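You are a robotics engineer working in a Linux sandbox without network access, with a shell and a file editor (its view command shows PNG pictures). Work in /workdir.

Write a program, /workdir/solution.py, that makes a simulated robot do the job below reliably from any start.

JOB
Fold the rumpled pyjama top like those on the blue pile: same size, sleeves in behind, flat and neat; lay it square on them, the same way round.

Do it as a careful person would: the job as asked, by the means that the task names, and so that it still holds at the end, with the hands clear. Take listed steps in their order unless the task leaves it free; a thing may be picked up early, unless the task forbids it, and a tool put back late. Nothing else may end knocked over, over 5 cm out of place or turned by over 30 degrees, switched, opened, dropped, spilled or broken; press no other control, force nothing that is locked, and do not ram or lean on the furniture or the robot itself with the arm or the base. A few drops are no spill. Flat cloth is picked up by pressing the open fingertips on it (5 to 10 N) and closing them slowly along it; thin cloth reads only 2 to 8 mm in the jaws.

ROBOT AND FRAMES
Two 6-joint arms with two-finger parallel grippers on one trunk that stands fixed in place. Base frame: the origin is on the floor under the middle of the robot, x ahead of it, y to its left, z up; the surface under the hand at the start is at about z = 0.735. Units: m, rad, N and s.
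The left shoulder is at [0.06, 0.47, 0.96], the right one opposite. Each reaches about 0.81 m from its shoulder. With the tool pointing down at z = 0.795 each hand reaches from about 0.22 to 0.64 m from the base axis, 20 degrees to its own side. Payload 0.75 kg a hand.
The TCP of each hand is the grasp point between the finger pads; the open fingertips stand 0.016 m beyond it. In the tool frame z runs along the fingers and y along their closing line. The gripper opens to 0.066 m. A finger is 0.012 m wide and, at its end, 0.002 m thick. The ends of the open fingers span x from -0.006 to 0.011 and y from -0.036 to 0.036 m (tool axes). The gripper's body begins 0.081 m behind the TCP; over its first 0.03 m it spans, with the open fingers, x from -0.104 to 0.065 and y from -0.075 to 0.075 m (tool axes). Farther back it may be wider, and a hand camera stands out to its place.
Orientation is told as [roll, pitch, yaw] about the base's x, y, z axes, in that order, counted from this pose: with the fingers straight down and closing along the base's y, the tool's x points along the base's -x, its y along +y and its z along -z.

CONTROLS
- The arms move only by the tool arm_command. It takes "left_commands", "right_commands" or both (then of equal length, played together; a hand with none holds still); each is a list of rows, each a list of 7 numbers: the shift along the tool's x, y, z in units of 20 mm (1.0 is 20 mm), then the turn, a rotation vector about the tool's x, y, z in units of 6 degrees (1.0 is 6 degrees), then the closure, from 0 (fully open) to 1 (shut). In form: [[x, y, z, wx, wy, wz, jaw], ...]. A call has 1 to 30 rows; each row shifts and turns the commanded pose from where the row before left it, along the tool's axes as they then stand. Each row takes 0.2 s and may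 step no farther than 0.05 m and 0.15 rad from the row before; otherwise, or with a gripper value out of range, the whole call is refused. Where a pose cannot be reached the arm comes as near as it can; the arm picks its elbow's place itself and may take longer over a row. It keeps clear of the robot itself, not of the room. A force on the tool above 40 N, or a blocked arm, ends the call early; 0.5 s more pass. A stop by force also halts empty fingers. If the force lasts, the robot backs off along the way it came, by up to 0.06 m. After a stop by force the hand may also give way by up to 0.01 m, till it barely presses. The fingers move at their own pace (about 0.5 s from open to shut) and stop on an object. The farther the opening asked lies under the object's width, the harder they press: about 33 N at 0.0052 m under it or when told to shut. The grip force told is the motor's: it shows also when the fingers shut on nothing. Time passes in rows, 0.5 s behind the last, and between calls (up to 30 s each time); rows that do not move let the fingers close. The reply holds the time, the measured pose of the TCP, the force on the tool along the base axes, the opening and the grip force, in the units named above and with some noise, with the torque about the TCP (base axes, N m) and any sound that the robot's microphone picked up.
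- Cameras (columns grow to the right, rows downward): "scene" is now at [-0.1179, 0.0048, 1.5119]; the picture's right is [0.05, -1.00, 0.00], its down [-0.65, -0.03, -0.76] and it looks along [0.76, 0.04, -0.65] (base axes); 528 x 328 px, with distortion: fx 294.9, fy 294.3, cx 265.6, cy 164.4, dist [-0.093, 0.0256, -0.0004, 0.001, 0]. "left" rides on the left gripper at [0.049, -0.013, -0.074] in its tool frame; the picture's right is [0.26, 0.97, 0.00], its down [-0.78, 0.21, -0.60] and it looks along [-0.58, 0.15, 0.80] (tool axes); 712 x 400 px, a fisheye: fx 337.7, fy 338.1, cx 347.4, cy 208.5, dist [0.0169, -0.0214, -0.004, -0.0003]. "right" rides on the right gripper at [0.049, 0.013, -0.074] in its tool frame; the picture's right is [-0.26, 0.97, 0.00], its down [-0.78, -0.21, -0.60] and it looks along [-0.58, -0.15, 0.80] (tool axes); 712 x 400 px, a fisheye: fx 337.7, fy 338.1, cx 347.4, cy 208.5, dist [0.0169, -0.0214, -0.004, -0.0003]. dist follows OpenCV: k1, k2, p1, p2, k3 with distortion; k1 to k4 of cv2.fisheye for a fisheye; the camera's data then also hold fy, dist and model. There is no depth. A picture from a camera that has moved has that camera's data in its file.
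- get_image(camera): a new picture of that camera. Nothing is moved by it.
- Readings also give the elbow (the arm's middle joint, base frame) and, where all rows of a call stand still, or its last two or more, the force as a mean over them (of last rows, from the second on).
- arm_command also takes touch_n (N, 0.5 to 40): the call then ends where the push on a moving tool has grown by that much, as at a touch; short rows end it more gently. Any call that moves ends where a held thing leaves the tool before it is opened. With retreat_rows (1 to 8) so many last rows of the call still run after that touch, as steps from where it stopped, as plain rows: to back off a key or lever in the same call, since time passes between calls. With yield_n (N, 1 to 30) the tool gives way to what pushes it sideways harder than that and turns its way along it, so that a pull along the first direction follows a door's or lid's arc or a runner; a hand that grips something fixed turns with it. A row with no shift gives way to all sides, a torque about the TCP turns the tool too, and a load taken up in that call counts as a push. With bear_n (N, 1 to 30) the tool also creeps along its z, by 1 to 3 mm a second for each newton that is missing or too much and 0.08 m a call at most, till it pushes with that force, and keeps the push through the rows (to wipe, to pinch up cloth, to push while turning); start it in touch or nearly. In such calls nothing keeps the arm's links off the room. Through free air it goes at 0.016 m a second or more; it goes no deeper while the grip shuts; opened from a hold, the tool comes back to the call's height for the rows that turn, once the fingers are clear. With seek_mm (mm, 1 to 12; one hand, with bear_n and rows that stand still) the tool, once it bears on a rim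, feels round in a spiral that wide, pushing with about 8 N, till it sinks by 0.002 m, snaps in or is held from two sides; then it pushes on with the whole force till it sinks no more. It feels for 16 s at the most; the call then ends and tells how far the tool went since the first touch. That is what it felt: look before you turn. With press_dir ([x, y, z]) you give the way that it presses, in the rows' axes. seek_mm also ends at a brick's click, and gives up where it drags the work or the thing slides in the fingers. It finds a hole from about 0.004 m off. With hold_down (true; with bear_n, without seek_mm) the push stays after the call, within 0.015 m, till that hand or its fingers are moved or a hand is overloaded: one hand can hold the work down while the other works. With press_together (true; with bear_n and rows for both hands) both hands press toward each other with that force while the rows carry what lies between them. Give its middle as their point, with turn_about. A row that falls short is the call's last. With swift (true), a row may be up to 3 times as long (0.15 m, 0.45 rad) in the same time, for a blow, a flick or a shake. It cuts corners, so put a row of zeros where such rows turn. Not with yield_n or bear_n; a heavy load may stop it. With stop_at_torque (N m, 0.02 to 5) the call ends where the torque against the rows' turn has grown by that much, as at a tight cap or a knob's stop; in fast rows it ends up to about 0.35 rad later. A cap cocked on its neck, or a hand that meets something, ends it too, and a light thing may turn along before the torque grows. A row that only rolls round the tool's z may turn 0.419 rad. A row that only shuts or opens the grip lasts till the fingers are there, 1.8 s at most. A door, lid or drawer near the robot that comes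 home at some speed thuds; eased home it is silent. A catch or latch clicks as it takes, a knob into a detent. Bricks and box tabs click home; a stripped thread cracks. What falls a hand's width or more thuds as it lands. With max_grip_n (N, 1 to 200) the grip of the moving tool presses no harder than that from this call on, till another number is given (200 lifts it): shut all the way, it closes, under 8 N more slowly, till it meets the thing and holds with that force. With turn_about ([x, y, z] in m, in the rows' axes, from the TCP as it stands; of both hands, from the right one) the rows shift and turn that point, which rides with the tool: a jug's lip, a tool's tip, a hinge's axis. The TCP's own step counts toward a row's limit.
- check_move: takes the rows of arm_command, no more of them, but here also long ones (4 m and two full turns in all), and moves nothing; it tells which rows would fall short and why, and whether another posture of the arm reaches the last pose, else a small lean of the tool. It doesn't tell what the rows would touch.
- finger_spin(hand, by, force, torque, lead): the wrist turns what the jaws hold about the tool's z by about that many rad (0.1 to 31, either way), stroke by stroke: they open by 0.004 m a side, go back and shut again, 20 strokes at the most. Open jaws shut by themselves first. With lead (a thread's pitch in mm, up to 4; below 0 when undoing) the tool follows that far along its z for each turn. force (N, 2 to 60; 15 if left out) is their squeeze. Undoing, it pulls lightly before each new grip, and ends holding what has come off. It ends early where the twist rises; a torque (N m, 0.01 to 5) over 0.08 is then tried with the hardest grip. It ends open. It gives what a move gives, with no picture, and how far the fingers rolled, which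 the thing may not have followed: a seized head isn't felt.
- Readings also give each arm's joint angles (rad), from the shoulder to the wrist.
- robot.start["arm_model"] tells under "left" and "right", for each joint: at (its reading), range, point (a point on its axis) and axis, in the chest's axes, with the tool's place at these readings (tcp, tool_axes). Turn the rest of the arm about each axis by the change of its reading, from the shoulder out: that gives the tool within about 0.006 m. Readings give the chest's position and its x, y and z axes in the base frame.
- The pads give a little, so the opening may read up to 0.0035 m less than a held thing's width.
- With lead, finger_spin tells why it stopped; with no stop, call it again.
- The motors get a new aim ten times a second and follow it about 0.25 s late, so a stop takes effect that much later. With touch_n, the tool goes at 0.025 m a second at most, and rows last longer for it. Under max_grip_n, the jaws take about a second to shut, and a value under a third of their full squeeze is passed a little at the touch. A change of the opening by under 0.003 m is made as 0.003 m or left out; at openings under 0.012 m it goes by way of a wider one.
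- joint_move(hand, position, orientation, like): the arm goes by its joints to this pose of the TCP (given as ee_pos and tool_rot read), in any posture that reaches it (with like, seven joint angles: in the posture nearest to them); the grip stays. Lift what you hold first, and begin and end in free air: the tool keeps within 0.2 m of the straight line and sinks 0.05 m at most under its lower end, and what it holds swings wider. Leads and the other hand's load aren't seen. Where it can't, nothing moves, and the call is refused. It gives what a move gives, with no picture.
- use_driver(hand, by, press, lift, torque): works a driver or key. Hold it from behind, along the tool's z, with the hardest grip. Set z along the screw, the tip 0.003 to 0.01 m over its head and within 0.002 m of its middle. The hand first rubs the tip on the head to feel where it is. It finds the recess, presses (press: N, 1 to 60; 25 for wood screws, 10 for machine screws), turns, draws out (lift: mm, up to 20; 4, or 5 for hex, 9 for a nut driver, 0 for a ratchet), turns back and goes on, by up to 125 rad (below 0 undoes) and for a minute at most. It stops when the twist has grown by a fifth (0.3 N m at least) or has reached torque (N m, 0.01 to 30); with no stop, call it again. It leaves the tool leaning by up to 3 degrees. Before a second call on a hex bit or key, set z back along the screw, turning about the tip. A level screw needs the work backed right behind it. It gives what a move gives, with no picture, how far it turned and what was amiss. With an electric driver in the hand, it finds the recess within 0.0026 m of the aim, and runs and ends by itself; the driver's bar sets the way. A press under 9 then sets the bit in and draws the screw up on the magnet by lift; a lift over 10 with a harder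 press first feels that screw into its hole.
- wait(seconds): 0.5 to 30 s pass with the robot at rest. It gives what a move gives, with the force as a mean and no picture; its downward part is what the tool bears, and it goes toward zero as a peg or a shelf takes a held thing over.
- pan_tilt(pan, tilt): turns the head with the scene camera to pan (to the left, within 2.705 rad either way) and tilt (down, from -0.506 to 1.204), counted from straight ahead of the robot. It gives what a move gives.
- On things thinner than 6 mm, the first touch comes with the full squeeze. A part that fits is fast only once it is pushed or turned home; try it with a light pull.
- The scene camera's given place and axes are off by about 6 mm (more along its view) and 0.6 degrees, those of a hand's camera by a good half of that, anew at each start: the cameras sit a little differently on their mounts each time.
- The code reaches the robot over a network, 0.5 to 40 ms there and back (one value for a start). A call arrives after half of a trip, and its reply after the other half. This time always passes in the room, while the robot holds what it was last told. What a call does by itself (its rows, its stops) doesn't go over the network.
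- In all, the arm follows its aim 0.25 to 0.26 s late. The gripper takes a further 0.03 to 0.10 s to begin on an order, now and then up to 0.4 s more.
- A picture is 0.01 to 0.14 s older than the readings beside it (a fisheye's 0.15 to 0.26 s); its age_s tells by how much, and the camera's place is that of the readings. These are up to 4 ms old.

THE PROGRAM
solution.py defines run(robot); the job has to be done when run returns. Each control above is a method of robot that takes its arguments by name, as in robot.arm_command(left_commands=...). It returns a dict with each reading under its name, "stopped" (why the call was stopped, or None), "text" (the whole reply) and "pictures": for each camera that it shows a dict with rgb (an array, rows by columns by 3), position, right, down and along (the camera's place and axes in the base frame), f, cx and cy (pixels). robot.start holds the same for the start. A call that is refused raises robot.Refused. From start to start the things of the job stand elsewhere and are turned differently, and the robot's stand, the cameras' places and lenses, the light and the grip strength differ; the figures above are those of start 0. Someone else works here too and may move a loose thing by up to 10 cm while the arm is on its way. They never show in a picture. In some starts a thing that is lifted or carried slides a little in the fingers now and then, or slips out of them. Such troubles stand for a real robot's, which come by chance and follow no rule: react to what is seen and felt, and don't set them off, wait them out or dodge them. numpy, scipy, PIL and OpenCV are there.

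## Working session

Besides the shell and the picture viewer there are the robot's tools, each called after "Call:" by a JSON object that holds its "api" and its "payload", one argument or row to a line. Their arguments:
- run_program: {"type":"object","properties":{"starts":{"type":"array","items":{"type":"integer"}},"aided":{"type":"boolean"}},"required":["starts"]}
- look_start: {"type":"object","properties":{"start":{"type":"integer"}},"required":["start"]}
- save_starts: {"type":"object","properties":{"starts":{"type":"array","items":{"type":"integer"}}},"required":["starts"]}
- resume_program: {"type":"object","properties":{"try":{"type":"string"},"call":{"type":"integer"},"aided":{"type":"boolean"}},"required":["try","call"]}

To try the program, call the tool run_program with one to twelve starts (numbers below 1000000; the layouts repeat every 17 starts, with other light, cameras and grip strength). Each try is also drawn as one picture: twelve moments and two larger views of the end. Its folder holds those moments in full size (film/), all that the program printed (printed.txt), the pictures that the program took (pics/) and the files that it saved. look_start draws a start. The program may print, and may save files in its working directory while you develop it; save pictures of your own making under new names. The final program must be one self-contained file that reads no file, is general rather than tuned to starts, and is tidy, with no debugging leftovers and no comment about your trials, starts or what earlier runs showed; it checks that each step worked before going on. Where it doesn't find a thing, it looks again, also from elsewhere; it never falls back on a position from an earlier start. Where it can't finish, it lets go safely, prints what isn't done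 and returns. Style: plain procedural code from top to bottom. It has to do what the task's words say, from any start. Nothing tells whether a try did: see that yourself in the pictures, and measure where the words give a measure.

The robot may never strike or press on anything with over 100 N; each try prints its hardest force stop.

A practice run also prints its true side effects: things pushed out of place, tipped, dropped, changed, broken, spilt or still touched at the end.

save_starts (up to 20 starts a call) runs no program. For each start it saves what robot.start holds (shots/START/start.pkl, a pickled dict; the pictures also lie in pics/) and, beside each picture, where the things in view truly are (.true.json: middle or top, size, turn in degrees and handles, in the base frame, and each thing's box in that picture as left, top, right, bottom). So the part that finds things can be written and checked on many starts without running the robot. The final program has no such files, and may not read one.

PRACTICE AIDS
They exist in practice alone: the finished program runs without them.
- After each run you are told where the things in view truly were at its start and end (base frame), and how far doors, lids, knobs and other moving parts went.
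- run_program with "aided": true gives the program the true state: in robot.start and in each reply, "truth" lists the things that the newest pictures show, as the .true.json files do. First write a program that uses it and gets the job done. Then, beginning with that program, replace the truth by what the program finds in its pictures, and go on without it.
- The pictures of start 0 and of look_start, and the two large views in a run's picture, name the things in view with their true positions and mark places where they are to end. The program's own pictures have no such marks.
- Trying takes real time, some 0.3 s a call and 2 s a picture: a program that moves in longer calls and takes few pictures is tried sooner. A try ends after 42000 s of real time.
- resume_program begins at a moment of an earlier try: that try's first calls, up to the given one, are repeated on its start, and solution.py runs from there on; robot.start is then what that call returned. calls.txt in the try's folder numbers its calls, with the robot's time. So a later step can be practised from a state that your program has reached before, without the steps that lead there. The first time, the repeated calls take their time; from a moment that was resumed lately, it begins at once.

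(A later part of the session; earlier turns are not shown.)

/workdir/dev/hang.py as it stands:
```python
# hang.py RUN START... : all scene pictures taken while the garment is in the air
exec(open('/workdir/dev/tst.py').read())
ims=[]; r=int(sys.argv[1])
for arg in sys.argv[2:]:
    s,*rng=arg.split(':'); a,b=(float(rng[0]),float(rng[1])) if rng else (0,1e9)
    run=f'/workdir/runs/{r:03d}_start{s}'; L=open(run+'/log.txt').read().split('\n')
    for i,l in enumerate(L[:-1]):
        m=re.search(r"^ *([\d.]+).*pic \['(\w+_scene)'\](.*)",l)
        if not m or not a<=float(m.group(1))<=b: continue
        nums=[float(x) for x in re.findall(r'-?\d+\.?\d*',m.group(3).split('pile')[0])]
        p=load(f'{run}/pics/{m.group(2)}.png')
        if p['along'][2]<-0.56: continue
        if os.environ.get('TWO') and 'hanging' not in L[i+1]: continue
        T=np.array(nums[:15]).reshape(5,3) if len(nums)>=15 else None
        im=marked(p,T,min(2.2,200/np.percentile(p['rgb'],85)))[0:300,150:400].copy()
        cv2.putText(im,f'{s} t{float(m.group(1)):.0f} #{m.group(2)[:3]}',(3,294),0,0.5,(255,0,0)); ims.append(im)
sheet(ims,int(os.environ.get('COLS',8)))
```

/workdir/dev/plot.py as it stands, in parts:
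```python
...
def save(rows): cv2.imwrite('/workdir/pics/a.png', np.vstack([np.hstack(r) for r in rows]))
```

View /workdir/pics/a.png

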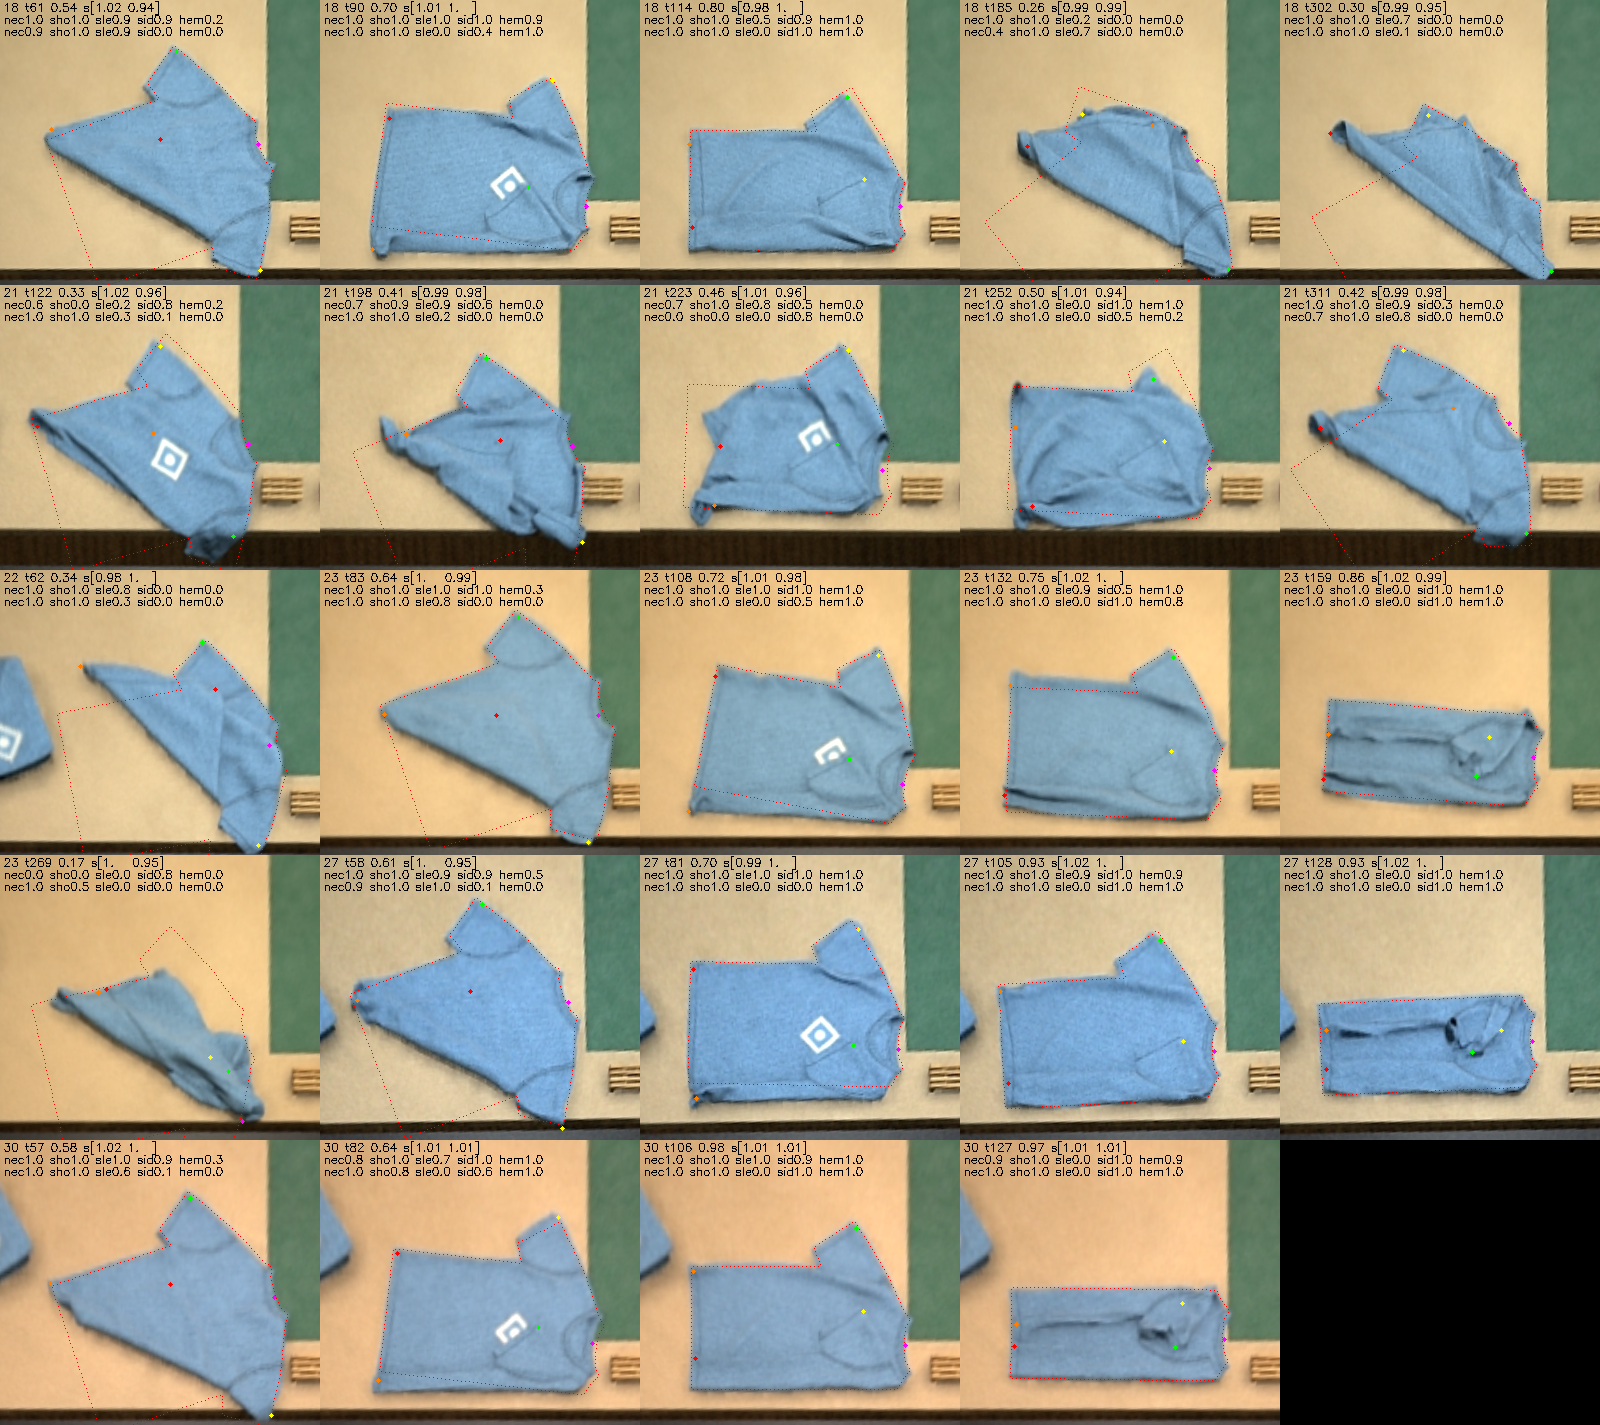

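```bash
cd /workdir/dev; TWO=1 python3 hang.py 37 18 21 22 23 27 30 && cp ../pics/a.png ../pics/b.png; TWO=1 python3 hang.py 34 4:0:130 6:0:200 1 && python3 -c "
from PIL import Image
a=Image.open('/workdir/pics/a.png'); b=Image.open('/workdir/pics/b.png')
ims=[b.crop((0,300*k+110,2000,300*k+300)) for k in range(b.height//300)]+[a.crop((0,110,2000,300))]
W=Image.new('RGB',(2000,190*len(ims)))
for k,i in enumerate(ims): W.paste(i,(0,190*k))
W.save('/workdir/pics/a.png')"
```

```text
(900, 2000, 3)
(300, 2000, 3)
```

View /workdir/pics/a.png

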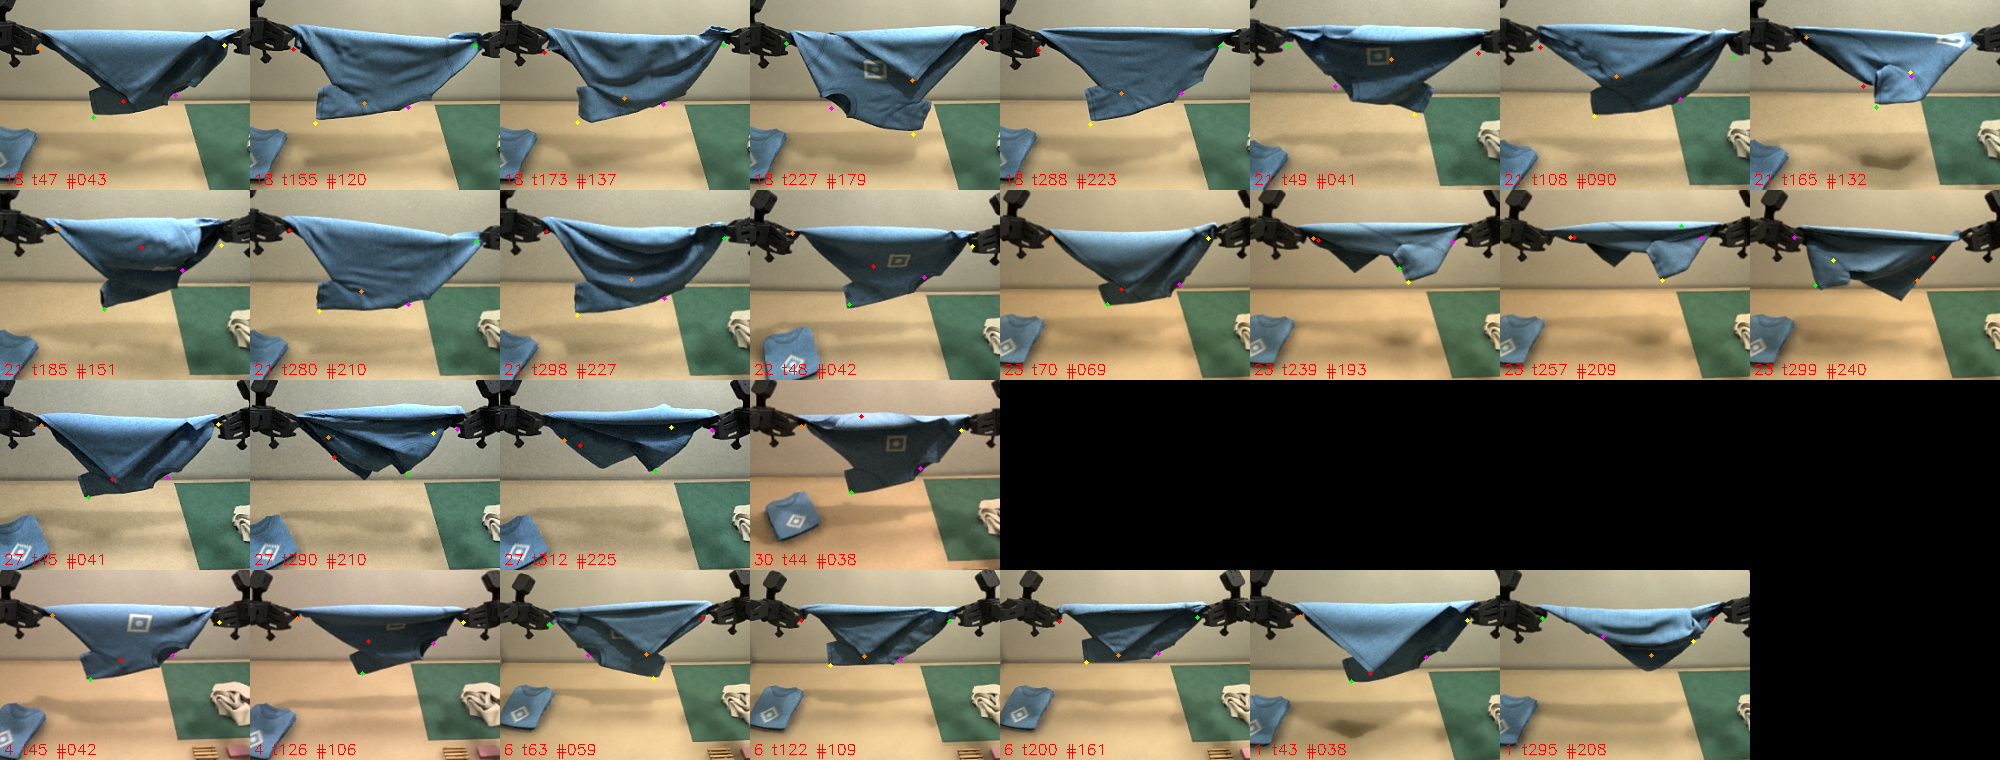

